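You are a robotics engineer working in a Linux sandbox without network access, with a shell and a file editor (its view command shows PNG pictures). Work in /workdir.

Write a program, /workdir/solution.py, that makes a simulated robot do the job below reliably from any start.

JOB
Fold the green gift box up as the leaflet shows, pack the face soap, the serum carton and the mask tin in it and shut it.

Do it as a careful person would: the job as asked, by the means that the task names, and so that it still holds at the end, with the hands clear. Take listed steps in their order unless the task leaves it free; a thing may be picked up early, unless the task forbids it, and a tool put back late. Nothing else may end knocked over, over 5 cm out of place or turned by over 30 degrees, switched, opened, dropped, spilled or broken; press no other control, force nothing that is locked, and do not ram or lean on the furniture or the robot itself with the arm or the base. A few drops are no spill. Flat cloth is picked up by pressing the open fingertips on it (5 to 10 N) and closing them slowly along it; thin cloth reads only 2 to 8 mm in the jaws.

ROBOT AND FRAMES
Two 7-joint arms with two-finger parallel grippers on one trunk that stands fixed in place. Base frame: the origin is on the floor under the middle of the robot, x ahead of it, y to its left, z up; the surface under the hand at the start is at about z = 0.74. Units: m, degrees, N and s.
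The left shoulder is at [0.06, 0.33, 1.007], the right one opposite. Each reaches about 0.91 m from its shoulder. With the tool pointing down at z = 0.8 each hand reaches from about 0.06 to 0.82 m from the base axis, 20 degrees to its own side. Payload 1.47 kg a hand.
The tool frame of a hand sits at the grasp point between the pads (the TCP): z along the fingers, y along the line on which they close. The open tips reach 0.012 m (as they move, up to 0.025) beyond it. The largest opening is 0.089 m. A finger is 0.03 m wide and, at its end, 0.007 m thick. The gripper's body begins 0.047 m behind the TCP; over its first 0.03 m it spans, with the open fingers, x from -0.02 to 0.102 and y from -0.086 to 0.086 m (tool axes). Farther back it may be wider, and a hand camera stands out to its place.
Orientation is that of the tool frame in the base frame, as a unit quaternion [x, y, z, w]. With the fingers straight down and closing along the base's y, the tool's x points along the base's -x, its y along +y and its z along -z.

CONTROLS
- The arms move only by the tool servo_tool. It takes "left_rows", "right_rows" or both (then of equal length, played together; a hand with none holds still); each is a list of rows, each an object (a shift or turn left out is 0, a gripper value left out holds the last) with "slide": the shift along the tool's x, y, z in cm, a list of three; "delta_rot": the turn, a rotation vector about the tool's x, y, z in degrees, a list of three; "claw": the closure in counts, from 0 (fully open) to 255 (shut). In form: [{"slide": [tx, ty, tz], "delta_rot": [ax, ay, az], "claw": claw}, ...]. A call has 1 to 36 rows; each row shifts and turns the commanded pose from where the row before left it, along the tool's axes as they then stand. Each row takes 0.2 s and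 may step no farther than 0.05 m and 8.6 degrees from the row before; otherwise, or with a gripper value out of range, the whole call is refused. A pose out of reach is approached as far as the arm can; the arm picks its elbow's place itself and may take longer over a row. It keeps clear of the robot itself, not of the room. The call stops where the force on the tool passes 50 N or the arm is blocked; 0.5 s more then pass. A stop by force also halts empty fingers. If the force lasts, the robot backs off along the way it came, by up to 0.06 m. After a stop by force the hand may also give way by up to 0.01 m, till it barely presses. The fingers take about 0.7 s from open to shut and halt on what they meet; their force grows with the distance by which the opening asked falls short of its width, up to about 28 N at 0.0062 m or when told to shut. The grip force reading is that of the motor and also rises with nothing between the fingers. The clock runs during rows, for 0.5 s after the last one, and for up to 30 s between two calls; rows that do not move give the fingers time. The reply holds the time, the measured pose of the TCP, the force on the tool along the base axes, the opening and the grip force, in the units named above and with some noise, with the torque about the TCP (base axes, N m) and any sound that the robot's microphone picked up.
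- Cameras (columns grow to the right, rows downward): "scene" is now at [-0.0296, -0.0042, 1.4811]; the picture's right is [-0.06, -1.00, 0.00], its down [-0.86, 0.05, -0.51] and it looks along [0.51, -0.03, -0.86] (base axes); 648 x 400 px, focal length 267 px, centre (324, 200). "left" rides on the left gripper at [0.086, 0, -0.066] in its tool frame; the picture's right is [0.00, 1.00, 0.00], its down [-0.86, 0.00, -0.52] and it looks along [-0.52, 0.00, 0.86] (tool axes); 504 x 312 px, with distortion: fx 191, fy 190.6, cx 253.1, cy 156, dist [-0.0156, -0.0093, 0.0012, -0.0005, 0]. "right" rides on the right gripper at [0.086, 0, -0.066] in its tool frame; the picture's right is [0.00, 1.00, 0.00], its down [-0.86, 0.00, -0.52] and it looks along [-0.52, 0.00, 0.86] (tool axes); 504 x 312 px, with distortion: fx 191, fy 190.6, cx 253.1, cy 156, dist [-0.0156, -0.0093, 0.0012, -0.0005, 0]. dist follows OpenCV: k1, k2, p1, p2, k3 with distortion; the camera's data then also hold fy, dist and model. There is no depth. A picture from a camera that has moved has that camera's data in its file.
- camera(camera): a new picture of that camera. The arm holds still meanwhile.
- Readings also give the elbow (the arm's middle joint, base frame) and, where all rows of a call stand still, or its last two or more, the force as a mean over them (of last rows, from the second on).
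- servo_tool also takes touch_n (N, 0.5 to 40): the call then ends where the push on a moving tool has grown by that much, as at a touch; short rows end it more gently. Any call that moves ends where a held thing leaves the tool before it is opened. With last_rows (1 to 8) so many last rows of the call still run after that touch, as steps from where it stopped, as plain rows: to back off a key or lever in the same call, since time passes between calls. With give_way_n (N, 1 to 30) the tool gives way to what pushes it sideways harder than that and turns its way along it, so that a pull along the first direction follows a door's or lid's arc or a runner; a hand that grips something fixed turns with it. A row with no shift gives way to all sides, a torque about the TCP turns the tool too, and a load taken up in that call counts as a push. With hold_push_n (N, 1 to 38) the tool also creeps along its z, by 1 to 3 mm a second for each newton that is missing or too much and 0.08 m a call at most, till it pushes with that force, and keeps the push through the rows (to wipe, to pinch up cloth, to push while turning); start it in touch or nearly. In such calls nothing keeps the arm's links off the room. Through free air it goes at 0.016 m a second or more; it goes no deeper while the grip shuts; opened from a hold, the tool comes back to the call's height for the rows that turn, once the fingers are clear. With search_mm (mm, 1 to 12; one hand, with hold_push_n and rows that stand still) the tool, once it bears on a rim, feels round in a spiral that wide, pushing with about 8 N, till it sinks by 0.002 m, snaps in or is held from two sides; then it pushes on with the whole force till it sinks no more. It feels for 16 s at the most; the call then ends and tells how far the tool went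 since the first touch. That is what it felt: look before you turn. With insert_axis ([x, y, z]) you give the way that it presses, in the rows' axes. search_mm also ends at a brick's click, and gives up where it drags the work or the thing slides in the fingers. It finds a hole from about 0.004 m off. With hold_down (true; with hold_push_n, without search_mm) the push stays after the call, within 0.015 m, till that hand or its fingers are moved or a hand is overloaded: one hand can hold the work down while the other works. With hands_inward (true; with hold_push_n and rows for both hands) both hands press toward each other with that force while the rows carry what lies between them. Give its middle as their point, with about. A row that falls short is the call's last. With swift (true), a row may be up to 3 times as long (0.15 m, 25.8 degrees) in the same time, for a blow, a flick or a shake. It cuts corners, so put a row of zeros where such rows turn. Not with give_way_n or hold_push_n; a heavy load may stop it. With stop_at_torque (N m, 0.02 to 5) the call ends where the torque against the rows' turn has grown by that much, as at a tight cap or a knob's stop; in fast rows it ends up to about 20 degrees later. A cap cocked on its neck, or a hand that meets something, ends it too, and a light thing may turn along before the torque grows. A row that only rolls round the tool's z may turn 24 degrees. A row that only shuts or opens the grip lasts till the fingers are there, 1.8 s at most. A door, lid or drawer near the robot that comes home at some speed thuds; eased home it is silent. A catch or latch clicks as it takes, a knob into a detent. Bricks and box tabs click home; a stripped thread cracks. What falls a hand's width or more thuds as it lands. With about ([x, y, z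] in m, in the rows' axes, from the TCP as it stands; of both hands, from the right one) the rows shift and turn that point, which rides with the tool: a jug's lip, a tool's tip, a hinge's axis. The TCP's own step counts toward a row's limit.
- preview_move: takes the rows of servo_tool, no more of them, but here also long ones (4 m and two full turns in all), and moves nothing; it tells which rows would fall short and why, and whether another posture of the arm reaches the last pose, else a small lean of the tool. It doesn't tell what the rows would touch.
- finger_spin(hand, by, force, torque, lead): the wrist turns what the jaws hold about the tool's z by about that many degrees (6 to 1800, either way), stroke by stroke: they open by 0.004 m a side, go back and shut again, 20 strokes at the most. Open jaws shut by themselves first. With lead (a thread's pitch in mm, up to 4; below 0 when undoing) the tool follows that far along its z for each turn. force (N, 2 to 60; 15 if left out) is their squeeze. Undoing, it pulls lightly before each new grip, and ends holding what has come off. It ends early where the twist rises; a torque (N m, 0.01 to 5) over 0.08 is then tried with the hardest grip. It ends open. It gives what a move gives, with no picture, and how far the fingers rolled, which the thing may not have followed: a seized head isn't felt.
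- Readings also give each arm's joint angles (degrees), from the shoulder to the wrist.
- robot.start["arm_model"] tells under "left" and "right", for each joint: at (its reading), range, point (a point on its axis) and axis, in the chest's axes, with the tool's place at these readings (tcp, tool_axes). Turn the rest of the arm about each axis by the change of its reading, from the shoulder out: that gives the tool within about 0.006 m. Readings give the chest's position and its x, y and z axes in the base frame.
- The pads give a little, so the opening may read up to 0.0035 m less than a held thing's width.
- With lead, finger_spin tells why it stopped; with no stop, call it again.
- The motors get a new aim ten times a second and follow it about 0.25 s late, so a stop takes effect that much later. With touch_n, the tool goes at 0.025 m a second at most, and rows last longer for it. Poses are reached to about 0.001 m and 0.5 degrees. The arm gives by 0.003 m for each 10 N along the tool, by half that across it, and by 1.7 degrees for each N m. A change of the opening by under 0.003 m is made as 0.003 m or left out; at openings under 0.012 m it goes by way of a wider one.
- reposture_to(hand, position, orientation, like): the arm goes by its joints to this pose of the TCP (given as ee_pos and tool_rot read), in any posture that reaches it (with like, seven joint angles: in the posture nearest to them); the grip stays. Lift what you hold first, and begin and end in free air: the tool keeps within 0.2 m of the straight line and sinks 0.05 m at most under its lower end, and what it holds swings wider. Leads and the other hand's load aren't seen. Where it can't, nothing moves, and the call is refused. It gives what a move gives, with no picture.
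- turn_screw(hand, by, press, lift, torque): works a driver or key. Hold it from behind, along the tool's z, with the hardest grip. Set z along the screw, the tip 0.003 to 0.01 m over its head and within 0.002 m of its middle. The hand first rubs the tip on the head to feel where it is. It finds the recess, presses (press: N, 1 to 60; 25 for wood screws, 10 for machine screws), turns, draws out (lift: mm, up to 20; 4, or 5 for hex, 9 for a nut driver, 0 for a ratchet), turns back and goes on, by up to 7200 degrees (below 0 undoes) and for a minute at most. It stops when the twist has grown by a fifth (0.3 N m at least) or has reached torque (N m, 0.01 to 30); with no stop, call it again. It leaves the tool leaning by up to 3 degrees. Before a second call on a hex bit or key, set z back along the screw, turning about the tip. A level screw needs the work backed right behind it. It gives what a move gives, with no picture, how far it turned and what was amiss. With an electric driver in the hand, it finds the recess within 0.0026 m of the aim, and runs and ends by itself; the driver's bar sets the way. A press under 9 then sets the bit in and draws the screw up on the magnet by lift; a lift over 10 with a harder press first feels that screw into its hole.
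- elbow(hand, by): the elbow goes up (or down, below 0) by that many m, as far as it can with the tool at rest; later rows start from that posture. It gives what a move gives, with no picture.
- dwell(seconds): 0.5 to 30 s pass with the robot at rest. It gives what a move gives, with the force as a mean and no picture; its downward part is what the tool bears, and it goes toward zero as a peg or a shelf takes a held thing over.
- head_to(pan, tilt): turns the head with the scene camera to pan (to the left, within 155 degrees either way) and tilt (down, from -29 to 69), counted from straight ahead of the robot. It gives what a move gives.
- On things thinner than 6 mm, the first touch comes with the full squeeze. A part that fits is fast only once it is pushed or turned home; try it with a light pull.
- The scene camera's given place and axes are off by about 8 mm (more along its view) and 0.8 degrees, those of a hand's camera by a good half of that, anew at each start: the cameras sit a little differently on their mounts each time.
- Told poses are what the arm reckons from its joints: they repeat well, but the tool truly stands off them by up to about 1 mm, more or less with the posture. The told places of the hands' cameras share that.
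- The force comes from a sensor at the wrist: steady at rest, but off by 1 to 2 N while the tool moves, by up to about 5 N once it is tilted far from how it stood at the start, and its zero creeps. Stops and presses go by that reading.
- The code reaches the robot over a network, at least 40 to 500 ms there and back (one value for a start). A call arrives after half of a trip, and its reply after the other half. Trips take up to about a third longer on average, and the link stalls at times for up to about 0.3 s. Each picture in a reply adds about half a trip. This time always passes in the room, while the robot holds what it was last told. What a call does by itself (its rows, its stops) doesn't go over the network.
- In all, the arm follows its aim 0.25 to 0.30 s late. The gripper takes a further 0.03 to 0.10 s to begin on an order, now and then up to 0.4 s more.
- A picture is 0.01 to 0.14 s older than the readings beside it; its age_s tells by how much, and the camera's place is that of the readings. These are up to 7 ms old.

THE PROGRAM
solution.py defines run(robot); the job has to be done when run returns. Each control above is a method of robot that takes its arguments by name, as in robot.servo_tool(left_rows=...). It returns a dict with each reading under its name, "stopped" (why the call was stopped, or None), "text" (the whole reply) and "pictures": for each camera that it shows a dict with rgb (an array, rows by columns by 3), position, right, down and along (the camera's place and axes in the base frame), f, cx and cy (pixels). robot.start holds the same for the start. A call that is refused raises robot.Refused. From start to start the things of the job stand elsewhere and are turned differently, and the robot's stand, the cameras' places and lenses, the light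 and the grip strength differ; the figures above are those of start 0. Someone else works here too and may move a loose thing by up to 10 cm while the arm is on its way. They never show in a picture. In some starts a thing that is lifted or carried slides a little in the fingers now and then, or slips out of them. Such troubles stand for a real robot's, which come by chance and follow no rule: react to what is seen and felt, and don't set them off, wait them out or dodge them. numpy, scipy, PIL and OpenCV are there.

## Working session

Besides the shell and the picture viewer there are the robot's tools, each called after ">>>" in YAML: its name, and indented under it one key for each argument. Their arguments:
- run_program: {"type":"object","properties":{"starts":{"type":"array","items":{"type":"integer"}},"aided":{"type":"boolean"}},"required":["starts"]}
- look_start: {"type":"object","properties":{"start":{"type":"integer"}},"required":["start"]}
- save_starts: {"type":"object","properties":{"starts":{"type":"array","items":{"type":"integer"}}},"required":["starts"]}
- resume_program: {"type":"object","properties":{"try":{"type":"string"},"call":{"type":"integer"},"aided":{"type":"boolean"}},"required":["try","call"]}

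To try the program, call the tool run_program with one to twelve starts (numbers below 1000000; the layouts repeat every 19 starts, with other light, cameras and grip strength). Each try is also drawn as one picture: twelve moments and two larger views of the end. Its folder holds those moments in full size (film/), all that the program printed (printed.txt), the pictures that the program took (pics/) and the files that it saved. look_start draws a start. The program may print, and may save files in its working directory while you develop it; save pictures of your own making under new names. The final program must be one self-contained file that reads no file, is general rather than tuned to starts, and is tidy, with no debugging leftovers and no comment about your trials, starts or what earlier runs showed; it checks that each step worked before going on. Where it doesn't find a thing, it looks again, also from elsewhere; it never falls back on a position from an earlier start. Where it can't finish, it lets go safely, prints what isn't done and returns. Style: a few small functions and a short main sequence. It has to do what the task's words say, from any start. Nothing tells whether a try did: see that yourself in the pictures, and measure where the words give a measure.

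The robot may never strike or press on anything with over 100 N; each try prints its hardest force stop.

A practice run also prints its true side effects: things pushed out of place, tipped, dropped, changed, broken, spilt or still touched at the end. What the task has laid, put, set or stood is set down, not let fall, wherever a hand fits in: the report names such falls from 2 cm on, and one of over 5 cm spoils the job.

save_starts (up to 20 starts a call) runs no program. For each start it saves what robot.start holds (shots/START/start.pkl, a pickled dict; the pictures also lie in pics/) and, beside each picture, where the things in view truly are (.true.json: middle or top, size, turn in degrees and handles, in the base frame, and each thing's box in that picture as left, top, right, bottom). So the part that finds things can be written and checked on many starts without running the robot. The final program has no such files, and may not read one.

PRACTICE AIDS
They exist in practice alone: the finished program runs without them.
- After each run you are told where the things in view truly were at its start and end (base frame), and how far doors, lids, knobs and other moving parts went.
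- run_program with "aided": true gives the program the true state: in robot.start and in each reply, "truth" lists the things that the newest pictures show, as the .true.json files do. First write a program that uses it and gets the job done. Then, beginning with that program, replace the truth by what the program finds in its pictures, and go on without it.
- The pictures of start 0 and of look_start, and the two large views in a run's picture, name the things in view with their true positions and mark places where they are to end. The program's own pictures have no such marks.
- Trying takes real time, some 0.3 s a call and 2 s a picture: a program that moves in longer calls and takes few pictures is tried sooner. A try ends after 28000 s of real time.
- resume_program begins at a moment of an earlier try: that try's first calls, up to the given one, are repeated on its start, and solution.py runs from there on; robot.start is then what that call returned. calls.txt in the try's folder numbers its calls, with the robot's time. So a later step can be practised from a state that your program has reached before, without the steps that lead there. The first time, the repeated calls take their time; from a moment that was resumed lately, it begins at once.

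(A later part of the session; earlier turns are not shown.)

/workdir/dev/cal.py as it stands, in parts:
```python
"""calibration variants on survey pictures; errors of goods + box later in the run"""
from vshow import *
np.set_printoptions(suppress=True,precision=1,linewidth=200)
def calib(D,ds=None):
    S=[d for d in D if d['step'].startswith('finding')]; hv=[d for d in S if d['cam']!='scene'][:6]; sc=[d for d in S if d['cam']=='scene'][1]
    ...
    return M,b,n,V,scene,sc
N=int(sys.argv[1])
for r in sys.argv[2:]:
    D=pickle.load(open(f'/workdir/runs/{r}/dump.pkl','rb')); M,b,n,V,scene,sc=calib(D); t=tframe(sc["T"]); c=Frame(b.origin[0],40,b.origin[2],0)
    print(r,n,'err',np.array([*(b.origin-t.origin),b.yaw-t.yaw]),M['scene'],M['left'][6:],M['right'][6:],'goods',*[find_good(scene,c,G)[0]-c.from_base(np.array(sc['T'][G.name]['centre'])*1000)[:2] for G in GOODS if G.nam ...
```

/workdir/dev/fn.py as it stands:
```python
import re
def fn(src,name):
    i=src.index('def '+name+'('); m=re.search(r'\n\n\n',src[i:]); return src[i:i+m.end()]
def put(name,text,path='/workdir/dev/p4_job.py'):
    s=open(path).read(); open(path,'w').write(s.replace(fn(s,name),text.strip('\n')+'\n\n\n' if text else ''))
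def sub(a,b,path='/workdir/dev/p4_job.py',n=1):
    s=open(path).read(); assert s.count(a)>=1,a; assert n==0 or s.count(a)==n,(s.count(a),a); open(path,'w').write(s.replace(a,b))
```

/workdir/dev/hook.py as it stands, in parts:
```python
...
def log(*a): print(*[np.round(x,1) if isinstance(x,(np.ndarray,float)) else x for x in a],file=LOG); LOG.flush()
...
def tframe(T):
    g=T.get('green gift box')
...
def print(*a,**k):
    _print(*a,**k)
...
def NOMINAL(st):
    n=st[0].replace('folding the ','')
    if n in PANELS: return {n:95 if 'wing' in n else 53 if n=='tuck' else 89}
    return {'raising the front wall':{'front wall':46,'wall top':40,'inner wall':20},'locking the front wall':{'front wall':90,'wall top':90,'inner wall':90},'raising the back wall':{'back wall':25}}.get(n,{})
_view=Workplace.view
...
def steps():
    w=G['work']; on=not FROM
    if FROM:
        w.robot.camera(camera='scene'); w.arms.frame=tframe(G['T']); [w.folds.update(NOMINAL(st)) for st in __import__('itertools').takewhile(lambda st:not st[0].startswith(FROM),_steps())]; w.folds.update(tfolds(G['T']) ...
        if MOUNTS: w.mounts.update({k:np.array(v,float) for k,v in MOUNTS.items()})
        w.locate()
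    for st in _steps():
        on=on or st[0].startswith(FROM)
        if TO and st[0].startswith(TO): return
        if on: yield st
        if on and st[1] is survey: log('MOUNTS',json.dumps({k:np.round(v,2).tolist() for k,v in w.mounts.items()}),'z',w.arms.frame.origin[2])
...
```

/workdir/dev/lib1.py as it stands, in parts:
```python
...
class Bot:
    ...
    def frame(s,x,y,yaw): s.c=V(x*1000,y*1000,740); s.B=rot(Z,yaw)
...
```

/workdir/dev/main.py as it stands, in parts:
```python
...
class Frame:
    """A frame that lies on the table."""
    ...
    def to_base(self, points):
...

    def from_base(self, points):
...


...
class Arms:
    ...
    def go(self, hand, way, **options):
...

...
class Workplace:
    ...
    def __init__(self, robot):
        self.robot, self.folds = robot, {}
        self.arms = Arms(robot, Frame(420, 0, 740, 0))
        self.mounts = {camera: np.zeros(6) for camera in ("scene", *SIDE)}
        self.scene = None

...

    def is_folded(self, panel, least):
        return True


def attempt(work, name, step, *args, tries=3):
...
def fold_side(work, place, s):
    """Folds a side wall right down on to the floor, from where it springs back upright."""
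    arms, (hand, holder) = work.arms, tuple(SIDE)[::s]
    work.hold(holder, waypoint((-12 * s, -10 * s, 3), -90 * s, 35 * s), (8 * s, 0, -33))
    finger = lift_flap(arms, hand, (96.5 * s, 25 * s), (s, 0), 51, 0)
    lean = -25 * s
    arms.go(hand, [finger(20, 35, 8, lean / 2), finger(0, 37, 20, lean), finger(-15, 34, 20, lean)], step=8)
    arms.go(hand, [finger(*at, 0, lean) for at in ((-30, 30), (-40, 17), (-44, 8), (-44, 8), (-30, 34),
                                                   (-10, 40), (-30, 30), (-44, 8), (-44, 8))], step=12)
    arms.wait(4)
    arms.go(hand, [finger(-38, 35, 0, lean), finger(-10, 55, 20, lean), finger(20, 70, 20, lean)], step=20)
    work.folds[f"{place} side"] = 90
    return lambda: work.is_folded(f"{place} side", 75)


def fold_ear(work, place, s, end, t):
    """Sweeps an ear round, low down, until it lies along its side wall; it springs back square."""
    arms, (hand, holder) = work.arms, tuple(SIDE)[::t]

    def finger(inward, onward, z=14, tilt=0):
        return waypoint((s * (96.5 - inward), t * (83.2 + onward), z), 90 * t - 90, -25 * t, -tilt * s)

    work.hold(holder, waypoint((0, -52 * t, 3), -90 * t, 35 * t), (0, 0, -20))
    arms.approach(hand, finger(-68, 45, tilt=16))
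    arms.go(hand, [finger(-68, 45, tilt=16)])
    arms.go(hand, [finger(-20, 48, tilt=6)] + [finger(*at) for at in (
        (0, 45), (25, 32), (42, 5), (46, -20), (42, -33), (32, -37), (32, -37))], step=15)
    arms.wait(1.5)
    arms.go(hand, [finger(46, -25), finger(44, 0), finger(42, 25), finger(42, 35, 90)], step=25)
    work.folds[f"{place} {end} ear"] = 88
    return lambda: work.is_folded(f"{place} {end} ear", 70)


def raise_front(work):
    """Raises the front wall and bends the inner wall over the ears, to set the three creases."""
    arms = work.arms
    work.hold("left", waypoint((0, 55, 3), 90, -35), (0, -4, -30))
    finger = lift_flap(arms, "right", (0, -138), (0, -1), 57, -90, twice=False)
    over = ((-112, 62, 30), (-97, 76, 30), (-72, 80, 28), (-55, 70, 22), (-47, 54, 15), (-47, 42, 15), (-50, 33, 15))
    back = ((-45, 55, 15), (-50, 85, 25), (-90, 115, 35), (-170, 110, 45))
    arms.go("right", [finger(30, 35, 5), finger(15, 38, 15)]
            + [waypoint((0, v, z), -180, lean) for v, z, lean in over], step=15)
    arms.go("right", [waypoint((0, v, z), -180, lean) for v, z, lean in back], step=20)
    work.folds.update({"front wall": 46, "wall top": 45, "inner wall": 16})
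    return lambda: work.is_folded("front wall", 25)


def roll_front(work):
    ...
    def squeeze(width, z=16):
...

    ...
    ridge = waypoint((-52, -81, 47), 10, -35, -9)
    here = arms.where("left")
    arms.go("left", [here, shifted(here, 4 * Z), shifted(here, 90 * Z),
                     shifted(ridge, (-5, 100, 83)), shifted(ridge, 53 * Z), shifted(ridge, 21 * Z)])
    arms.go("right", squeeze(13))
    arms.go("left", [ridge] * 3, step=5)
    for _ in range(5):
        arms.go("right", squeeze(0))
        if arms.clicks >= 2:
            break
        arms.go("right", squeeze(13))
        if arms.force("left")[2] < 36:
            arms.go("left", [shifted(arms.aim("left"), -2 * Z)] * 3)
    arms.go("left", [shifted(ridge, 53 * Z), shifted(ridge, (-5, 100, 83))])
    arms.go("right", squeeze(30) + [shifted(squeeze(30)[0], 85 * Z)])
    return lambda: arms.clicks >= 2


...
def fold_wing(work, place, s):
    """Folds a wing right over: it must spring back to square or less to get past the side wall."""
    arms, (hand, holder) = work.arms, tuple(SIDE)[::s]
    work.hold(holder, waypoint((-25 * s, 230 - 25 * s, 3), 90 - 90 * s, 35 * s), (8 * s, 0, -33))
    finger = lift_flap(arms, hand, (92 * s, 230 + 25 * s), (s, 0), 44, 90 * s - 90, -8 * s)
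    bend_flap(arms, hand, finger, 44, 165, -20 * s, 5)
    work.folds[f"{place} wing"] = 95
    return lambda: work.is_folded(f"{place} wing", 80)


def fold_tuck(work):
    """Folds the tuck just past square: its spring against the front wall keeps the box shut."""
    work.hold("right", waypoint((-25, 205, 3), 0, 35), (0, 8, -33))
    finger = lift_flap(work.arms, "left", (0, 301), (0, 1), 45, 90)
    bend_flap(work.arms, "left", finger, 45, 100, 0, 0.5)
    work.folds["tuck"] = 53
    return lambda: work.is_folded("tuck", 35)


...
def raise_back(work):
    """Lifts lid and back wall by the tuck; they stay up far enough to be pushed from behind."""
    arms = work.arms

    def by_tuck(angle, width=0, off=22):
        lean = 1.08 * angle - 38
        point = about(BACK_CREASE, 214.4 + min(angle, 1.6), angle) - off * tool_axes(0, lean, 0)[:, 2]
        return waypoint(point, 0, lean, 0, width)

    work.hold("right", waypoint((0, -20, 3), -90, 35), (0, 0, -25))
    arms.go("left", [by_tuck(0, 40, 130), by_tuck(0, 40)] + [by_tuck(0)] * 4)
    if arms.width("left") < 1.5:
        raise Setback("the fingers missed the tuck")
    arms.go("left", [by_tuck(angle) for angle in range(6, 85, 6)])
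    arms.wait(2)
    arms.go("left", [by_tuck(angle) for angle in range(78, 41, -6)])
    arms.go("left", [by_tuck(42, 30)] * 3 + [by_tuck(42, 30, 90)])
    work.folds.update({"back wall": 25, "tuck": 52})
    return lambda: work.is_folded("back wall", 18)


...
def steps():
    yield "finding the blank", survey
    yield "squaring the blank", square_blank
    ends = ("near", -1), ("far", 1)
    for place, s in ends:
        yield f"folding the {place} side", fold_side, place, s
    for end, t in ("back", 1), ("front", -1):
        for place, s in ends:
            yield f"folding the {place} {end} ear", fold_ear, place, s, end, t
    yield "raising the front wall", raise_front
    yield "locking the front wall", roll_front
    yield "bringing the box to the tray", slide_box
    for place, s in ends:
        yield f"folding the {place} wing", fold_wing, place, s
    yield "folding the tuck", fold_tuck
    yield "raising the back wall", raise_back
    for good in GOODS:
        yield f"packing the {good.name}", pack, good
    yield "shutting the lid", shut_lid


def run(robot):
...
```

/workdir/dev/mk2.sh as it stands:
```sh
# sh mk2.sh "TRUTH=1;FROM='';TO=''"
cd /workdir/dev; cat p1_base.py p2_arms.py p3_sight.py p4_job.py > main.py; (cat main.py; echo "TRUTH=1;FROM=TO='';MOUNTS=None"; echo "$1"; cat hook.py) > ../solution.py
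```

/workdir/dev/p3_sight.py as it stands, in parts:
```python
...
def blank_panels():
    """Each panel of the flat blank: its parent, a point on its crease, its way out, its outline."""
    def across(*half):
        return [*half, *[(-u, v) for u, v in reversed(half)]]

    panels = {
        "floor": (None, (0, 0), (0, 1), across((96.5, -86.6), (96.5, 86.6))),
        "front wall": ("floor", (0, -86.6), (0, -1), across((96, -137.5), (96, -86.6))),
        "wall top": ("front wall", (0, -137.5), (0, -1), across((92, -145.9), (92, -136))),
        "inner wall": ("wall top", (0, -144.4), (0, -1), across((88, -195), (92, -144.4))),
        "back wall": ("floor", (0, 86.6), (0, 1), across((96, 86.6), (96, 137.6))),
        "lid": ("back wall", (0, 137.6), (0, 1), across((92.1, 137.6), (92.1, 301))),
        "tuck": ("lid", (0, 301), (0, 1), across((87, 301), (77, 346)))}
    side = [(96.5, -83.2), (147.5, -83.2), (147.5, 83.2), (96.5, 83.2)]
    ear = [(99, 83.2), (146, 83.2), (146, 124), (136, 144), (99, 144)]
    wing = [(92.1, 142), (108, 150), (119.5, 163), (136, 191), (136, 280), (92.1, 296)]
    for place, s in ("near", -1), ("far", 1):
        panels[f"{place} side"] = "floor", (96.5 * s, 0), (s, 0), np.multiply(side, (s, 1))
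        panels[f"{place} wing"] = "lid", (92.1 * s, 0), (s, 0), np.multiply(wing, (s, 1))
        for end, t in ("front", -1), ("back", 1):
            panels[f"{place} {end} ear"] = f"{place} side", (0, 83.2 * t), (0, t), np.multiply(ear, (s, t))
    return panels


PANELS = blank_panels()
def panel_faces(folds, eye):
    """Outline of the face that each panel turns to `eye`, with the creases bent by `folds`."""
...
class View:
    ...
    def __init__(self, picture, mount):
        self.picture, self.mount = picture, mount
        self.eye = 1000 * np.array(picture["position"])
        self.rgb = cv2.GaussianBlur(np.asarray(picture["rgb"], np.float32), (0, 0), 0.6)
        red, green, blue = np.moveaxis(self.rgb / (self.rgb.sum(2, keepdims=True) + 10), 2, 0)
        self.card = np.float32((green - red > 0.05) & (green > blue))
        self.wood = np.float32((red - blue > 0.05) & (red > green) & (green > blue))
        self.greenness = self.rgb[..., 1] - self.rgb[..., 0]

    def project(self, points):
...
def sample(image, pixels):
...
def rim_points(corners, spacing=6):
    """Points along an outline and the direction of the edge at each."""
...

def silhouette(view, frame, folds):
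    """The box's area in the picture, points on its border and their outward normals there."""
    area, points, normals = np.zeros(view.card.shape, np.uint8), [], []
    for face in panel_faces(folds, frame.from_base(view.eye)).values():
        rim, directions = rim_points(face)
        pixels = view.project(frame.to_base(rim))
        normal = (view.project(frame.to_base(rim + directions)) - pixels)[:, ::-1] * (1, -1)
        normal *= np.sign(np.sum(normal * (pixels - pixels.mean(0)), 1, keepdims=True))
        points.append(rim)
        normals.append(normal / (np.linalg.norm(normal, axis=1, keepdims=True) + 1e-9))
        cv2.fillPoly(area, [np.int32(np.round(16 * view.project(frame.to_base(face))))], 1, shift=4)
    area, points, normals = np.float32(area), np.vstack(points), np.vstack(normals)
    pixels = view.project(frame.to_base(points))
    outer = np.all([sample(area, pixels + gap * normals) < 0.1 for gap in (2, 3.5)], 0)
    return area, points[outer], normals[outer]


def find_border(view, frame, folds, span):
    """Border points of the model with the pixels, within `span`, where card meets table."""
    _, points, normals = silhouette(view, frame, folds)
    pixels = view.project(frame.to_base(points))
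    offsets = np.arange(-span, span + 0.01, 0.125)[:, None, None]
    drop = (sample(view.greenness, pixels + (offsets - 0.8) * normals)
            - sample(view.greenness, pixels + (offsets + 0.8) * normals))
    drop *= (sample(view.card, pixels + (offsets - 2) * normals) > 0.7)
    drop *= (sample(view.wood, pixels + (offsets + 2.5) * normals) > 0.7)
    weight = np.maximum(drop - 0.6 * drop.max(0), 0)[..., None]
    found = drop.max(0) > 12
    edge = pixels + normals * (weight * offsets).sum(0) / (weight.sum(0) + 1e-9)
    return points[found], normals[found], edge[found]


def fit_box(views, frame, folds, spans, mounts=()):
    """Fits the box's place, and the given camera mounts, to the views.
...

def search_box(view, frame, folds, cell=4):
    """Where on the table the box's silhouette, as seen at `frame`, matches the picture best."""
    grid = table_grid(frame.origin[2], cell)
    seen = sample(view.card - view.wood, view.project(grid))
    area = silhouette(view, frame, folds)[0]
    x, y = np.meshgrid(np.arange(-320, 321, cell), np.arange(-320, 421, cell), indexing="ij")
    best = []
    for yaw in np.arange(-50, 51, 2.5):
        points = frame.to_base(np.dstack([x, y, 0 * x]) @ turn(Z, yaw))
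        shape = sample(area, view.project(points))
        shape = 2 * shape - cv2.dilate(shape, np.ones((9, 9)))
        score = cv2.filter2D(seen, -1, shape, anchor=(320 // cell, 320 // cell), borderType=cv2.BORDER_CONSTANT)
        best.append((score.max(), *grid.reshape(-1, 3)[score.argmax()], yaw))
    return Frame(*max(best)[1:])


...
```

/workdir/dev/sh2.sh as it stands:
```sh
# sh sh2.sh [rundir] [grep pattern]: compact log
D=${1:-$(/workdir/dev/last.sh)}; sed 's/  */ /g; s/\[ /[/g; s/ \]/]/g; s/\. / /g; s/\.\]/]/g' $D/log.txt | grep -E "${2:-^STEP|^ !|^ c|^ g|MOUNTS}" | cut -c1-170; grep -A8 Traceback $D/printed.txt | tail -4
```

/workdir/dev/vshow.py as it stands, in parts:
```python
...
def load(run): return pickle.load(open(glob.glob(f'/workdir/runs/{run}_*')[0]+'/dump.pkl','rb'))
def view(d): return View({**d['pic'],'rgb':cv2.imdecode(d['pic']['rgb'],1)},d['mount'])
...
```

```bash
cd /workdir/dev; python3 - <<'EOF'
from fn import *
P='p3_sight.py'
sub('''        self.greenness = self.rgb[..., 1] - self.rgb[..., 0]
''','''        self.greenness, self.hue = self.rgb[..., 1] - self.rgb[..., 0], green - red
''',P)
sub('def search_box(','''def measure_fold(view, frame, folds, name, angles):
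    """Which of `angles` puts the panel's edges where the picture has edges of card."""
    def evidence(angle):
        rim, directions = rim_points(panel_faces({**folds, name: angle}, frame.from_base(view.eye))[name], 3)
        pixels = view.project(frame.to_base(rim))
        normal = (view.project(frame.to_base(rim + directions)) - pixels)[:, ::-1] * (1, -1)
        length = np.linalg.norm(normal, axis=1, keepdims=True)
        before, on, after = (sample(view.hue, pixels + gap * normal / (length + 1e-9)) for gap in (-2, 0, 2))
        drop = np.maximum(before, after) - on
        return np.mean(np.clip(drop, 0, 0.05) * (np.maximum(before, after) > 0.07))

    return max(angles, key=evidence)


def search_box(''',P)
sub('np.zeros(6)','np.zeros(7)',n=0)
sub('np.array(v,float) for k,v in MOUNTS','np.array((v+[0])[:7],float) for k,v in MOUNTS','hook.py')
EOF
sh mk2.sh ""; cat > meas.py <<'EOF'
from vshow import *
from itertools import groupby
np.set_printoptions(suppress=True,precision=1,linewidth=200)
def panel(st):
    n=st.replace('folding the ','')
    return n if n in PANELS else {'raising the front wall':'front wall','raising the back wall':'back wall','shutting the lid':'lid'}.get(st)
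RANGE={'ear':range(-60,131,3),'side':range(0,121,3),'wing':range(0,121,3),'tuck':range(0,100,3),'wall':range(0,91,3),'lid':range(0,100,3)}
for r in sys.argv[1:]:
    D=[d for d in pickle.load(open(f'/workdir/runs/{r}/dump.pkl','rb')) if d['cam']=='scene']; prev=None; out=[]
    for d in D: d['mount']=np.r_[d['mount'],0][:7]
    for st,ds in groupby(D,key=lambda d:d['step']):
        ds=list(ds); p=panel(st); last=ds[-1]
        if p:
            o=[]
            for d in (prev,last):
                if d is None: continue
                v=view(d); fr=fit_box([v],Frame(*d['frame']),last['folds'],(4,2,1.5))[0]
                tr=next((x['T'][p]['now'] for x in D[D.index(d) if 0 else [id(y) for y in D].index(id(d)):][:3] if p in x['T']),-99)
                o.append(f"{measure_fold(v,fr,last['folds'],p,RANGE[p.split()[-1]])}/{tr:.0f}")
            out.append(''.join(w[0] for w in p.split())+' '+'>'.join(o))
        prev=last
    print(r,' | '.join(out))
EOF
time python3 meas.py 049_start0 053_start0 055_start0 054_start0 056_start2
```

```text
049_start0 ns 3/0>66/93 | fs 75/0>87/92 | nbe -39/-41>90/89 | fbe -36/-37>3/88 | nfe -36/-37>93/89 | ffe -39/-39>93/90 | fw 87/0>39/46
053_start0 nw 9/0>66/95 | fw 0/0>99/94 | t 0/0>51/54 | bw 90/-0>90/-99
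055_start0 l 99/-1>96/94
054_start0 l 96/-1>99/54
056_start2 ns 3/0>54/92 | fs 87/0>96/92 | nbe -42/-40>78/88 | fbe -39/-37>87/88 | nfe -39/-37>93/88 | ffe -39/-38>84/87 | fw 90/0>45/45 | nw 6/0>93/94 | fw 0/0>102/95 | t 0/0>51/54 | bw 90/-0>87/-99 | l 96/-0>99/94
real	0m7.673s
user	0m7.713s
sys	0m0.136s
```

```bash
cd /workdir/dev; python3 - <<'EOF'
from fn import *
P='p3_sight.py'
sub('self.greenness, self.hue = self.rgb[..., 1] - self.rgb[..., 0], green - red','self.greenness = self.rgb[..., 1] - self.rgb[..., 0]',P)
put('measure_fold','''
def measure_fold(view, frame, folds, name):
    """The angle of a crease that suits the picture best; the expected one where it makes no odds."""
    def agreement(angle):
        area = box_area(view, frame, {**folds, name: angle})
        return np.sum(area * (view.card - view.wood)) - 0.25 * abs(angle - folds[name])

    return max(range(-40 if "ear" in name else 0, 101, 2), key=agreement)
''',P)
put('silhouette','''
def box_area(view, frame, folds):
    """The pixels that the box covers."""
    area = np.zeros(view.card.shape, np.float32)
    for face in panel_faces(folds, frame.from_base(view.eye)).values():
        cv2.fillPoly(area, [np.int32(np.round(16 * view.project(frame.to_base(face))))], 1, shift=4)
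    return area


def box_border(view, frame, folds):
    """Points on the border of the box's silhouette and their outward normals in the picture."""
    points, normals = [], []
    for name, face in panel_faces(folds, frame.from_base(view.eye)).items():
        if name in ("wall top", "inner wall") and 0 < folds.get("front wall", 0) < 80:
            continue   # until the front wall is locked, its upper creases rest at any angle
        rim, directions = rim_points(face)
        pixels = view.project(frame.to_base(rim))
        normal = (view.project(frame.to_base(rim + directions)) - pixels)[:, ::-1] * (1, -1)
        normal *= np.sign(np.sum(normal * (pixels - pixels.mean(0)), 1, keepdims=True))
        points.append(rim)
        normals.append(normal / (np.linalg.norm(normal, axis=1, keepdims=True) + 1e-9))
    area, points, normals = box_area(view, frame, folds), np.vstack(points), np.vstack(normals)
    pixels = view.project(frame.to_base(points))
    outer = np.all([sample(area, pixels + gap * normals) < 0.1 for gap in (2, 3.5)], 0)
    return points[outer], normals[outer]
''',P)
sub('_, points, normals = silhouette(view, frame, folds)','points, normals = box_border(view, frame, folds)',P)
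sub('silhouette(view, frame, folds)[0]','box_area(view, frame, folds)',P,n=2)
EOF
sh mk2.sh ""; sed -i "s/,p,RANGE\[p.split()\[-1\]\])/,p)/" meas.py; time python3 meas.py 049_start0 053_start0 055_start0 054_start0 056_start2; cat > loc.py <<'EOF'
from vshow import *
import cal
np.set_printoptions(suppress=True,precision=1,linewidth=200)
for r in cal.RUNS:
    D=pickle.load(open(f'/workdir/runs/{r}/dump.pkl','rb')); M,b,n,V,scene,sc=cal.calib(D); o={}
    for d in D:
        t=tframe(d['T'])
        if d['cam']!='scene' or not t or d['step'].startswith('finding'): continue
        f,n=fit_box([V(d)],Frame(*d['frame']),d['folds'],(4,2,1.5))
        o.setdefault(''.join(w[0] for w in d['step'].split() if w!='the'),[]).append([*(f.origin-t.origin)[:2],f.yaw-t.yaw,n])
    print(r,' | '.join(k+' '+' '.join(f'{x:.1f}' for x in np.array(v)[np.abs(v).argmax(0),range(4)][:3])+f' n{min(x[3] for x in v):.0f}' for k,v in o.items()))
EOF
sed -i 's/^N=int(sys.argv\[1\])/N=7; RUNS=sys.argv[1:]/; s/^for r in sys.argv\[2:\]:/for r in RUNS*(__name__=="__main__"):/' cal.py; python3 loc.py 049_start0 056_start2
```

```text
049_start0 ns 2/0>90/93 | fs 76/0>94/92 | nbe -32/-41>88/89 | fbe 88/-37>88/88 | nfe 88/-37>88/89 | ffe -36/-39>84/90 | fw 0/0>48/46
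053_start0 nw 10/0>64/95 | fw 74/0>96/94 | t 4/0>56/54 | bw 0/-0>28/-99
055_start0 l 92/-1>92/94
054_start0 l 92/-1>4/54
056_start2 ns 4/0>58/92 | fs 88/0>94/92 | nbe -30/-40>88/88 | fbe 88/-37>94/88 | nfe 88/-37>88/88 | ffe -40/-38>88/87 | fw 0/0>40/45 | nw 10/0>58/94 | fw 88/0>100/95 | t 4/0>56/54 | bw 0/-0>26/-99 | l 92/-0>92/94
049_start0 sb -0.6 0.9 -0.4 n204 | fns -0.5 1.8 -0.4 n181 | ffs -0.9 1.1 -0.3 n211 | fnbe -0.9 1.1 -0.3 n210 | ffbe -0.8 1.1 -0.2 n221 | fnfe 0.6 1.0 -0.0 n182 | fffe -1.1 1.1 -0.3 n167 | rfw 0.6 1.2 0.1 n182 | lfw 171.6 423.5 -89.4 n0
056_start2 sb 46.9 36.6 0.9 n10 | fns -0.2 0.4 -0.3 n182 | ffs -0.5 0.5 -0.7 n206 | fnbe -0.2 0.5 -0.7 n198 | ffbe 1.2 0.5 -0.7 n211 | fnfe 1.6 0.6 -0.5 n186 | fffe 0.9 0.3 -0.6 n181 | rfw 1.1 0.1 -0.4 n186 | lfw 0.7 -0.7 -0.4 n145 | bbtt 0.4 -2.0 -0.4 n253 | fnw 0.8 -2.3 -0.3 n222 | ffw -0.7 -1.9 -0.2 n196 | ft 0.8 -2.2 -0.4 n194 | rbw 0.8 -4.0 -1.9 n218 | pmt 0.9 -4.1 -1.9 n189 | pfs 0.7 -4.5 -2.1 n202 | psc 0.7 -4.2 -1.9 n202 | sl 0.7 -4.3 -1.9 n208
real	0m11.557s
user	0m11.608s
sys	0m0.116s
```

```bash
cd /workdir/dev; python3 - <<'EOF'
from fn import *
sub('''    work.folds[f"{place} side"] = 90
''','''    work.folds.update({f"{place} side": 90, f"{place} front ear": -38, f"{place} back ear": -38})
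    work.view(hand)
''')
sub('''    work.folds[f"{place} {end} ear"] = 88
''','''    work.folds[f"{place} {end} ear"] = 88
    work.view(hand)
''')
sub('''"inner wall": 16})
''','''"inner wall": 16})
    work.view("right")
''')
sub('''    work.folds[f"{place} wing"] = 95
''','''    work.folds[f"{place} wing"] = 95
    work.view(hand)
''')
sub('''    work.folds["tuck"] = 53
''','''    work.folds["tuck"] = 53
    work.view("left")
''')
sub('''    def is_folded(self, panel, least):
        return True''','''    def is_folded(self, panel, least):
        if panel == "back wall":
            self.folds[panel] = measure_fold(self.scene, self.arms.frame, self.folds, panel)
        return True''')
sub('''"back wall": 25, "tuck": 52''','''"back wall": 28, "tuck": 52''')
sub('''        if arms.clicks >= 2:
            break
        arms.go("right", squeeze(13))
''','''        if arms.clicks >= 2:
            break
        arms.go("right", squeeze(13))
''')
EOF
sh mk2.sh "TRUTH=0;WATCH=('lid','tuck','back wall')"; cat > sum.sh <<'EOF'
# sh sum.sh run... : one-screen summary of each run
for r in "$@"; do python3 - $r <<'PY'
import re,sys,glob,numpy as np
for D in sorted(glob.glob(f'/workdir/runs/{sys.argv[1]}*')):
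    st='';S={};order=[];F={};odd=[];n=0
    for l in open(D+'/log.txt'):
        if l.startswith('STEP'):
            st=''.join(w[0] for w in l.split()[1:-1] if w!='the'); order.append(st); S[st]=dict(e=0,F=0,n=int(l.split()[-1]),ch={})
        elif not st: continue
        elif l.startswith('  c') and 'err' in l:
            e=[float(x) for x in re.search(r'err \[([^]]*)\]',l)[1].split()]; S[st]['e']=max(S[st]['e'],np.hypot(*e[:2])); last=l
        elif l.startswith('   m'):
            f=[float(x) for x in re.search(r'F \[([^]]*)\]',l)[1].split()]; S[st]['F']=max(S[st]['F'],np.linalg.norm(f))
        elif l.startswith('  !') and 'force on the tool changed' not in l and 'fingers' not in l[:20]: odd.append(st+' '+' '.join(l.split()[1:])[:125])
        if '{' in l and l.startswith('  c'):
            for k,v in eval(l[l.index('{'):]).items(): F.setdefault(''.join(w[0] for w in k.split())+('g' if 'wing' in k else ''),[]).append(v)
    print(D[14:],' '.join(f"{k}@{S[k]['n']}"+(f":e{S[k]['e']:.0f}" if S[k]['e']>3.5 else '')+(f":F{S[k]['F']:.0f}" if S[k]['F']>42 else '') for k in order))
    print('  ',' '.join(k+'='+','.join(map(str,v)) for k,v in F.items())); [print('   !',o) for o in odd[:8]]
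    t=open(D+'/printed.txt').read()
    if 'Traceback' in t: print(t[-400:])
PY
done
EOF
sh sum.sh 056_start2
```

```text
056_start2 fb@0 sb@26 fns@66 ffs@90 fnbe@114 ffbe@131 fnfe@149 fffe@166 rfw@182:e6 lfw@202:e6 bbtt@273 fnw@282:e4 ffw@307:e4 ft@331:e4 rbw@355:e5 pmt@372:e5 pfs@386:e6 psc@400:e6 sl@414:e5
   nbe=-40,88 ns=92,88,90 nfe=-37,88 fbe=-38,88 fs=92,87,90 ffe=-38,87,90 iw=56,106,100,102 wt=6,73,79,77 fw=45,90 nwg=94 fwg=95 t=54,86 bw=30 l=94
   ! lfw PRINT locking the front wall: not done yet
   ! lfw 266 heard: click, click
```

>>> run_program:
  starts: [10,14,17]
  aided: true

```text
start 10: the program ran to its end; ended at 952 s after 456 calls; force stops 3, the hardest at 50 N; side effects: none; picture: runs/057_start10/film.png
truly, at the start (base frame, m): green gift box middle [0.45, 0.153, 0.741], turned 33.0 degrees; face soap middle [0.338, -0.244, 0.754], turned -82.0 degrees; green gift box inside top [0.449, 0.154, 0.743], turned 33.0 degrees; serum carton middle [0.423, -0.242, 0.755], turned -93.0 degrees; mask tin middle [0.508, -0.239, 0.754], turned -88.0 degrees; green gift box left side middle [0.348, 0.086, 0.741], turned to 0.0 degrees (shut 90.0, open 0.0); green gift box left front ear middle [0.41, -0.008, 0.741], turned to -0.0 degrees (shut 90.0, open 0.0); green gift box front wall middle [0.512, 0.059, 0.741], turned to -0.0 degrees (shut 90.0, open 0.0); green gift box left back ear middle [0.287, 0.18, 0.741], turned to 0.0 degrees (shut 90.0, open 0.0); white goods tray middle [0.423, -0.242, 0.745], turned -88.0 degrees; green gift box wall top middle [0.527, 0.035, 0.741], turned to -0.0 degrees (shut 90.0, open 0.0); green gift box back wall middle [0.388, 0.247, 0.741], turned to -0.0 degrees (shut 90.0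, open 0.0); green gift box inner wall middle [0.543, 0.011, 0.741], turned to -0.0 degrees (shut 90.0, open 0.0); green gift box right side middle [0.552, 0.22, 0.741], turned to 0.0 degrees (shut 90.0, open 0.0); green gift box right front ear middle [0.614, 0.126, 0.741], turned to -0.0 degrees (shut 90.0, open 0.0); green gift box left lid wing middle [0.234, 0.278, 0.741], turned to 0.0 degrees (shut 90.0, open 0.0)
truly, at the end (base frame, m): white goods tray middle [0.423, -0.242, 0.745], turned -88.0 degrees; green gift box wall top middle [0.437, -0.055, 0.793], turned to 79.5 degrees (shut 90.0, open 0.0); green gift box front wall middle [0.437, -0.059, 0.767], turned to 89.5 degrees (shut 90.0, open 0.0); green gift box inner wall middle [0.437, -0.051, 0.769], turned to 99.6 degrees (shut 90.0, open 0.0); towel middle [0.672, -0.438, 0.761], its own corners [[0.583, -0.407, 0.743], [0.706, -0.482, 0.743], [0.816, -0.458, 0.743], [0.59, -0.37, 0.743]], 26% lying open; green gift box right side middle [0.532, 0.031, 0.767], turned to 89.4 degrees (shut 90.0, open 0.0); green gift box lid middle [0.435, 0.035, 0.791], turned to 93.5 degrees (shut 90.0, open 0.0); green gift box left lid wing middle [0.344, 0.03, 0.771], turned to 93.8 degrees (shut 90.0, open 0.0); green gift box left side middle [0.338, 0.026, 0.767], turned to 89.4 degrees (shut 90.0, open 0.0); green gift box back wall middle [0.432, 0.116, 0.767], turned to 87.6 degrees (shut 90.0, open 0.0); green gift box left back ear middle [0.364, 0.11, 0.767], turned to 89.7 degrees (shut 90.0, open 0.0)
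truly, parts that move: green gift box left side turns from 90 (shut) to 0 (open) degrees: 0 at the start, 0 to 158.9 on the way, 89.4 at the end; green gift box left front ear turns from 90 (shut) to 0 (open) degrees: -0 at the start, -65 to 159.1 on the way, 89.6 at the end; green gift box front wall turns from 90 (shut) to 0 (open) degrees: -0 at the start, -0 to 90.5 on the way, 89.5 at the end; green gift box left back ear turns from 90 (shut) to 0 (open) degrees: 0 at the start, -71.9 to 161 on the way, 89.7 at the end; green gift box wall top turns from 90 (shut) to 0 (open) degrees: -0 at the start, -0 to 83.2 on the way, 79.5 at the end; green gift box back wall turns from 90 (shut) to 0 (open) degrees: -0 at the start, -0.8 to 90.5 on the way, 87.6 at the end; green gift box inner wall turns from 90 (shut) to 0 (open) degrees: -0 at the start, -0 to 120.9 on the way, 99.6 at the end; green gift box right side turns from 90 (shut) to 0 (open) degrees: 0 at the start, 0 to 158.9 on the way, 89.4 at the end
squaring the blank: stopped in row 18 (left hand): the force on the tool passed its limit at 50 N (the readings are from after the stop); the commanded pose is now the measured one
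folding the tuck: stopped in row 3 (left hand): the force on the tool passed its limit at 50 N (the readings are from after the stop); the commanded pose is now the measured one
folding the tuck: stopped in row 3 (left hand): the force on the tool passed its limit at 50 N (the readings are from after the stop); the commanded pose is now the measured one
packing the face soap: the face soap is not in the hand

start 14: the program ran to its end; ended at 811 s after 408 calls; force stops 0; side effects: none; picture: runs/057_start14/film.png
truly, at the start (base frame, m): green gift box middle [0.45, 0.279, 0.741], turned 15.0 degrees; face soap middle [0.336, -0.047, 0.754], turned -95.0 degrees; green gift box inside top [0.449, 0.28, 0.743], turned 15.0 degrees; serum carton middle [0.42, -0.063, 0.755], turned -106.0 degrees; mask tin middle [0.503, -0.08, 0.754], turned -101.0 degrees; white goods tray middle [0.42, -0.063, 0.745], turned -101.0 degrees; green gift box left side middle [0.332, 0.246, 0.741], turned to 0.0 degrees (shut 90.0, open 0.0); green gift box left back ear middle [0.302, 0.354, 0.741], turned to 0.0 degrees (shut 90.0, open 0.0); green gift box back wall middle [0.42, 0.387, 0.741], turned to -0.0 degrees (shut 90.0, open 0.0); green gift box left front ear middle [0.362, 0.138, 0.741], turned to -0.0 degrees (shut 90.0, open 0.0); green gift box front wall middle [0.479, 0.171, 0.741], turned to -0.0 degrees (shut 90.0, open 0.0); green gift box wall top middle [0.487, 0.143, 0.741], turned to -0.0 degrees (shut 90.0, open 0.0); green gift box inner wall middle [0.495, 0.115, 0.741], turned to -0.0 degrees (shut 90.0, open 0.0); green gift box right side middle [0.567, 0.311, 0.741], turned to 0.0 degrees (shut 90.0, open 0.0); green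 gift box left lid wing middle [0.282, 0.463, 0.741], turned to 0.0 degrees (shut 90.0, open 0.0); green gift box right back ear middle [0.537, 0.419, 0.741], turned to 0.0 degrees (shut 90.0, open 0.0)
truly, at the end (base frame, m): towel middle [0.672, -0.288, 0.761], its own corners [[0.583, -0.257, 0.743], [0.706, -0.332, 0.743], [0.816, -0.308, 0.743], [0.59, -0.22, 0.743]], 26% lying open; white goods tray middle [0.42, -0.063, 0.745], turned -101.0 degrees; green gift box back wall middle [0.441, 0.23, 0.767], turned to 87.6 degrees (shut 90.0, open 0.0); green gift box left back ear middle [0.373, 0.225, 0.767], turned to 89.5 degrees (shut 90.0, open 0.0); green gift box wall top middle [0.442, 0.059, 0.793], turned to 78.9 degrees (shut 90.0, open 0.0); green gift box front wall middle [0.442, 0.055, 0.767], turned to 89.6 degrees (shut 90.0, open 0.0); green gift box lid flap middle [0.442, 0.067, 0.768], turned to 86.2 degrees (shut 90.0, open 0.0); green gift box lid middle [0.442, 0.149, 0.791], turned to 93.6 degrees (shut 90.0, open 0.0); green gift box left lid wing middle [0.351, 0.146, 0.771], turned to 93.7 degrees (shut 90.0, open 0.0); green gift box left side middle [0.345, 0.142, 0.767], turned to 89.5 degrees (shut 90.0, open 0.0); green gift box right side middle [0.538, 0.142, 0.767], turned to 89.5 degrees (shut 90.0, open 0.0)
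truly, parts that move: green gift box left side turns from 90 (shut) to 0 (open) degrees: 0 at the start, 0 to 159.5 on the way, 89.5 at the end; green gift box left back ear turns from 90 (shut) to 0 (open) degrees: 0 at the start, -73.7 to 158 on the way, 89.5 at the end; green gift box back wall turns from 90 (shut) to 0 (open) degrees: -0 at the start, -1.3 to 90.5 on the way, 87.6 at the end; green gift box left front ear turns from 90 (shut) to 0 (open) degrees: -0 at the start, -68.2 to 157.1 on the way, 89.6 at the end; green gift box front wall turns from 90 (shut) to 0 (open) degrees: -0 at the start, -0 to 90.6 on the way, 89.6 at the end; green gift box wall top turns from 90 (shut) to 0 (open) degrees: -0 at the start, -0 to 83.2 on the way, 78.9 at the end; green gift box inner wall turns from 90 (shut) to 0 (open) degrees: -0 at the start, -0 to 134.1 on the way, 99.5 at the end; green gift box right side turns from 90 (shut) to 0 (open) degrees: 0 at the start, 0 to 159 on the way, 89.5 at the end

start 17: the program ran to its end; ended at 875 s after 393 calls; force stops 0; side effects: none; picture: runs/057_start17/film.png
truly, at the start (base frame, m): green gift box middle [0.413, 0.263, 0.741], turned -9.0 degrees; face soap middle [0.323, -0.139, 0.754], turned -69.0 degrees; green gift box inside top [0.413, 0.264, 0.743], turned -9.0 degrees; serum carton middle [0.405, -0.118, 0.755], turned -80.0 degrees; mask tin middle [0.487, -0.096, 0.754], turned -75.0 degrees; gift box leaflet middle [0.715, 0.269, 0.873], turned -103.0 degrees; green gift box right back ear middle [0.551, 0.354, 0.741], turned to 0.0 degrees (shut 90.0, open 0.0); white goods tray middle [0.405, -0.118, 0.745], turned -75.0 degrees; green gift box right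 side middle [0.533, 0.243, 0.741], turned to 0.0 degrees (shut 90.0, open 0.0); green gift box right lid wing middle [0.558, 0.465, 0.741], turned to 0.0 degrees (shut 90.0, open 0.0); green gift box back wall middle [0.43, 0.374, 0.741], turned to -0.0 degrees (shut 90.0, open 0.0); green gift box lid middle [0.447, 0.479, 0.741], turned to 0.0 degrees (shut 90.0, open 0.0); green gift box right front ear middle [0.515, 0.132, 0.741], turned to -0.0 degrees (shut 90.0, open 0.0); green gift box inner wall middle [0.386, 0.095, 0.741], turned to -0.0 degrees (shut 90.0, open 0.0); green gift box front wall middle [0.395, 0.152, 0.741], turned to -0.0 degrees (shut 90.0, open 0.0); green gift box left back ear middle [0.31, 0.392, 0.741], turned to 0.0 degrees (shut 90.0, open 0.0)
truly, at the end (base frame, m): towel middle [0.622, -0.338, 0.761], its own corners [[0.533, -0.307, 0.743], [0.656, -0.382, 0.743], [0.766, -0.358, 0.743], [0.54, -0.27, 0.743]], 26% lying open; white goods tray middle [0.405, -0.118, 0.745], turned -75.0 degrees; green gift box wall top middle [0.361, 0.001, 0.793], turned to 89.8 degrees (shut 90.0, open 0.0); green gift box inner wall middle [0.361, 0.005, 0.767], turned to 89.7 degrees (shut 90.0, open 0.0); green gift box lid flap middle [0.361, 0.009, 0.768], turned to 85.7 degrees (shut 90.0, open 0.0); green gift box back wall middle [0.359, 0.172, 0.767], turned to 87.6 degrees (shut 90.0, open 0.0); green gift box right side middle [0.457, 0.086, 0.767], turned to 90.0 degrees (shut 90.0, open 0.0); green gift box left back ear middle [0.291, 0.167, 0.767], turned to 89.5 degrees (shut 90.0, open 0.0); gift box leaflet middle [0.715, 0.269, 0.873], turned -103.0 degrees; green gift box lid middle [0.36, 0.092, 0.791], turned to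 93.6 degrees (shut 90.0, open 0.0)
truly, parts that move: green gift box right back ear turns from 90 (shut) to 0 (open) degrees: 0 at the start, -68.6 to 159.2 on the way, 89.5 at the end; green gift box right side turns from 90 (shut) to 0 (open) degrees: 0 at the start, 0 to 159.3 on the way, 90 at the end; green gift box right lid wing turns from 90 (shut) to 0 (open) degrees: 0 at the start, 0 to 159.9 on the way, 93.5 at the end; green gift box back wall turns from 90 (shut) to 0 (open) degrees: -0 at the start, -1.4 to 90.5 on the way, 87.6 at the end; green gift box lid turns from 90 (shut) to 0 (open) degrees: 0 at the start, -0.4 to 93.6 on the way, 93.6 at the end; green gift box right front ear turns from 90 (shut) to 0 (open) degrees: -0 at the start, -73 to 160.3 on the way, 89.6 at the end; green gift box inner wall turns from 90 (shut) to 0 (open) degrees: -0 at the start, -0 to 129.6 on the way, 89.7 at the end; green gift box front wall turns from 90 (shut) to 0 (open) degrees: -0 at the start, -0 to 90.6 on the way, 89.4 at the end
packing the face soap: the face soap is not in the hand
```

```bash
cd /workdir/dev; sh sum.sh 057
```

```text
057_start10 fb@0 sb@33 fns@80 ffs@105 fnbe@129 ffbe@147 fnfe@165 fffe@183 rfw@200 lfw@219 bbtt@246 fnw@255 ffw@283 ft@308 rbw@363:e4 pmt@380 pfs@394 psc@418 sl@432
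   nbe=-39,90 ns=92,88,89 nfe=-35,89 fbe=-37,88,90 fs=92,87,89 ffe=-38,89 iw=35,98,99 wt=26,82,80 fw=46,90 nwg=94 fwg=94 t=54,86 bw=31,88 l=94
   ! fb 2 right hand out of reach, approached as far as the arm can: row 14 (row 14: joint 7 at its end (1 is at the shoulder); short
   ! fb 3 right hand out of reach, approached as far as the arm can: row 1 (row 1: joint 7 at its end (1 is at the shoulder); short b
   ! fb 4 right hand out of reach, approached as far as the arm can: row 1 (row 1: joint 7 at its end (1 is at the shoulder); short b
   ! fb 5 right hand out of reach, approached as far as the arm can: row 1 (row 1: joint 7 at its end (1 is at the shoulder); short b
   ! fb 6 right hand out of reach, approached as far as the arm can: row 1 (row 1: joint 7 at its end (1 is at the shoulder); short b
   ! fb 7 right hand out of reach, approached as far as the arm can: row 1 (row 1: joint 7 at its end (1 is at the shoulder); short b
   ! fb 8 right hand out of reach, approached as far as the arm can: row 1 (row 1: joint 7 at its end (1 is at the shoulder); short b
   ! fb 9 right hand out of reach, approached as far as the arm can: row 1 (row 1: joint 7 at its end (1 is at the shoulder); short b
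057_start14 fb@0 sb@26 fns@66 ffs@92 fnbe@117 ffbe@136 fnfe@155 fffe@172 rfw@189 lfw@210 bbtt@239 fnw@248 ffw@274 ft@299 rbw@325 pmt@342 pfs@356 psc@370 sl@384
   nbe=-40,88,90 ns=92,88,89 nfe=-37,87 fbe=-36,89 fs=92,87,89 ffe=-39,89 iw=59,98,99 fw=45,90 wt=5,82,80 nwg=94 fwg=94 t=54,86 bw=30,88 l=94
   ! lfw 231 heard: click, click
057_start17 fb@0 sb@26 fns@42 ffs@68 fnbe@93 ffbe@113 fnfe@131 fffe@148 rfw@167 lfw@187 bbtt@216 fnw@225 ffw@251 ft@276 rbw@301 pmt@317 pfs@331 psc@355 sl@369
   nbe=-39,89 ns=92,88,90 nfe=-36,87,90 fbe=-37,89 fs=92,88,90 ffe=-40,90 iw=54,86,88,90 fw=45,90 wt=8,93,91 nwg=93 fwg=94 t=54,53,86 bw=31,88 l=94
   ! fnbe 103 left hand out of reach, approached as far as the arm can: row 9 (row 9: the arm would meet the robot's body; short by 0.0
   ! fnbe 104 left hand out of reach, approached as far as the arm can: row 1 (row 1: the arm would meet the robot's body; short by 0.0
   ! lfw 208 heard: click, click
   ! pfs PRINT packing the face soap: the face soap is not in the hand
```

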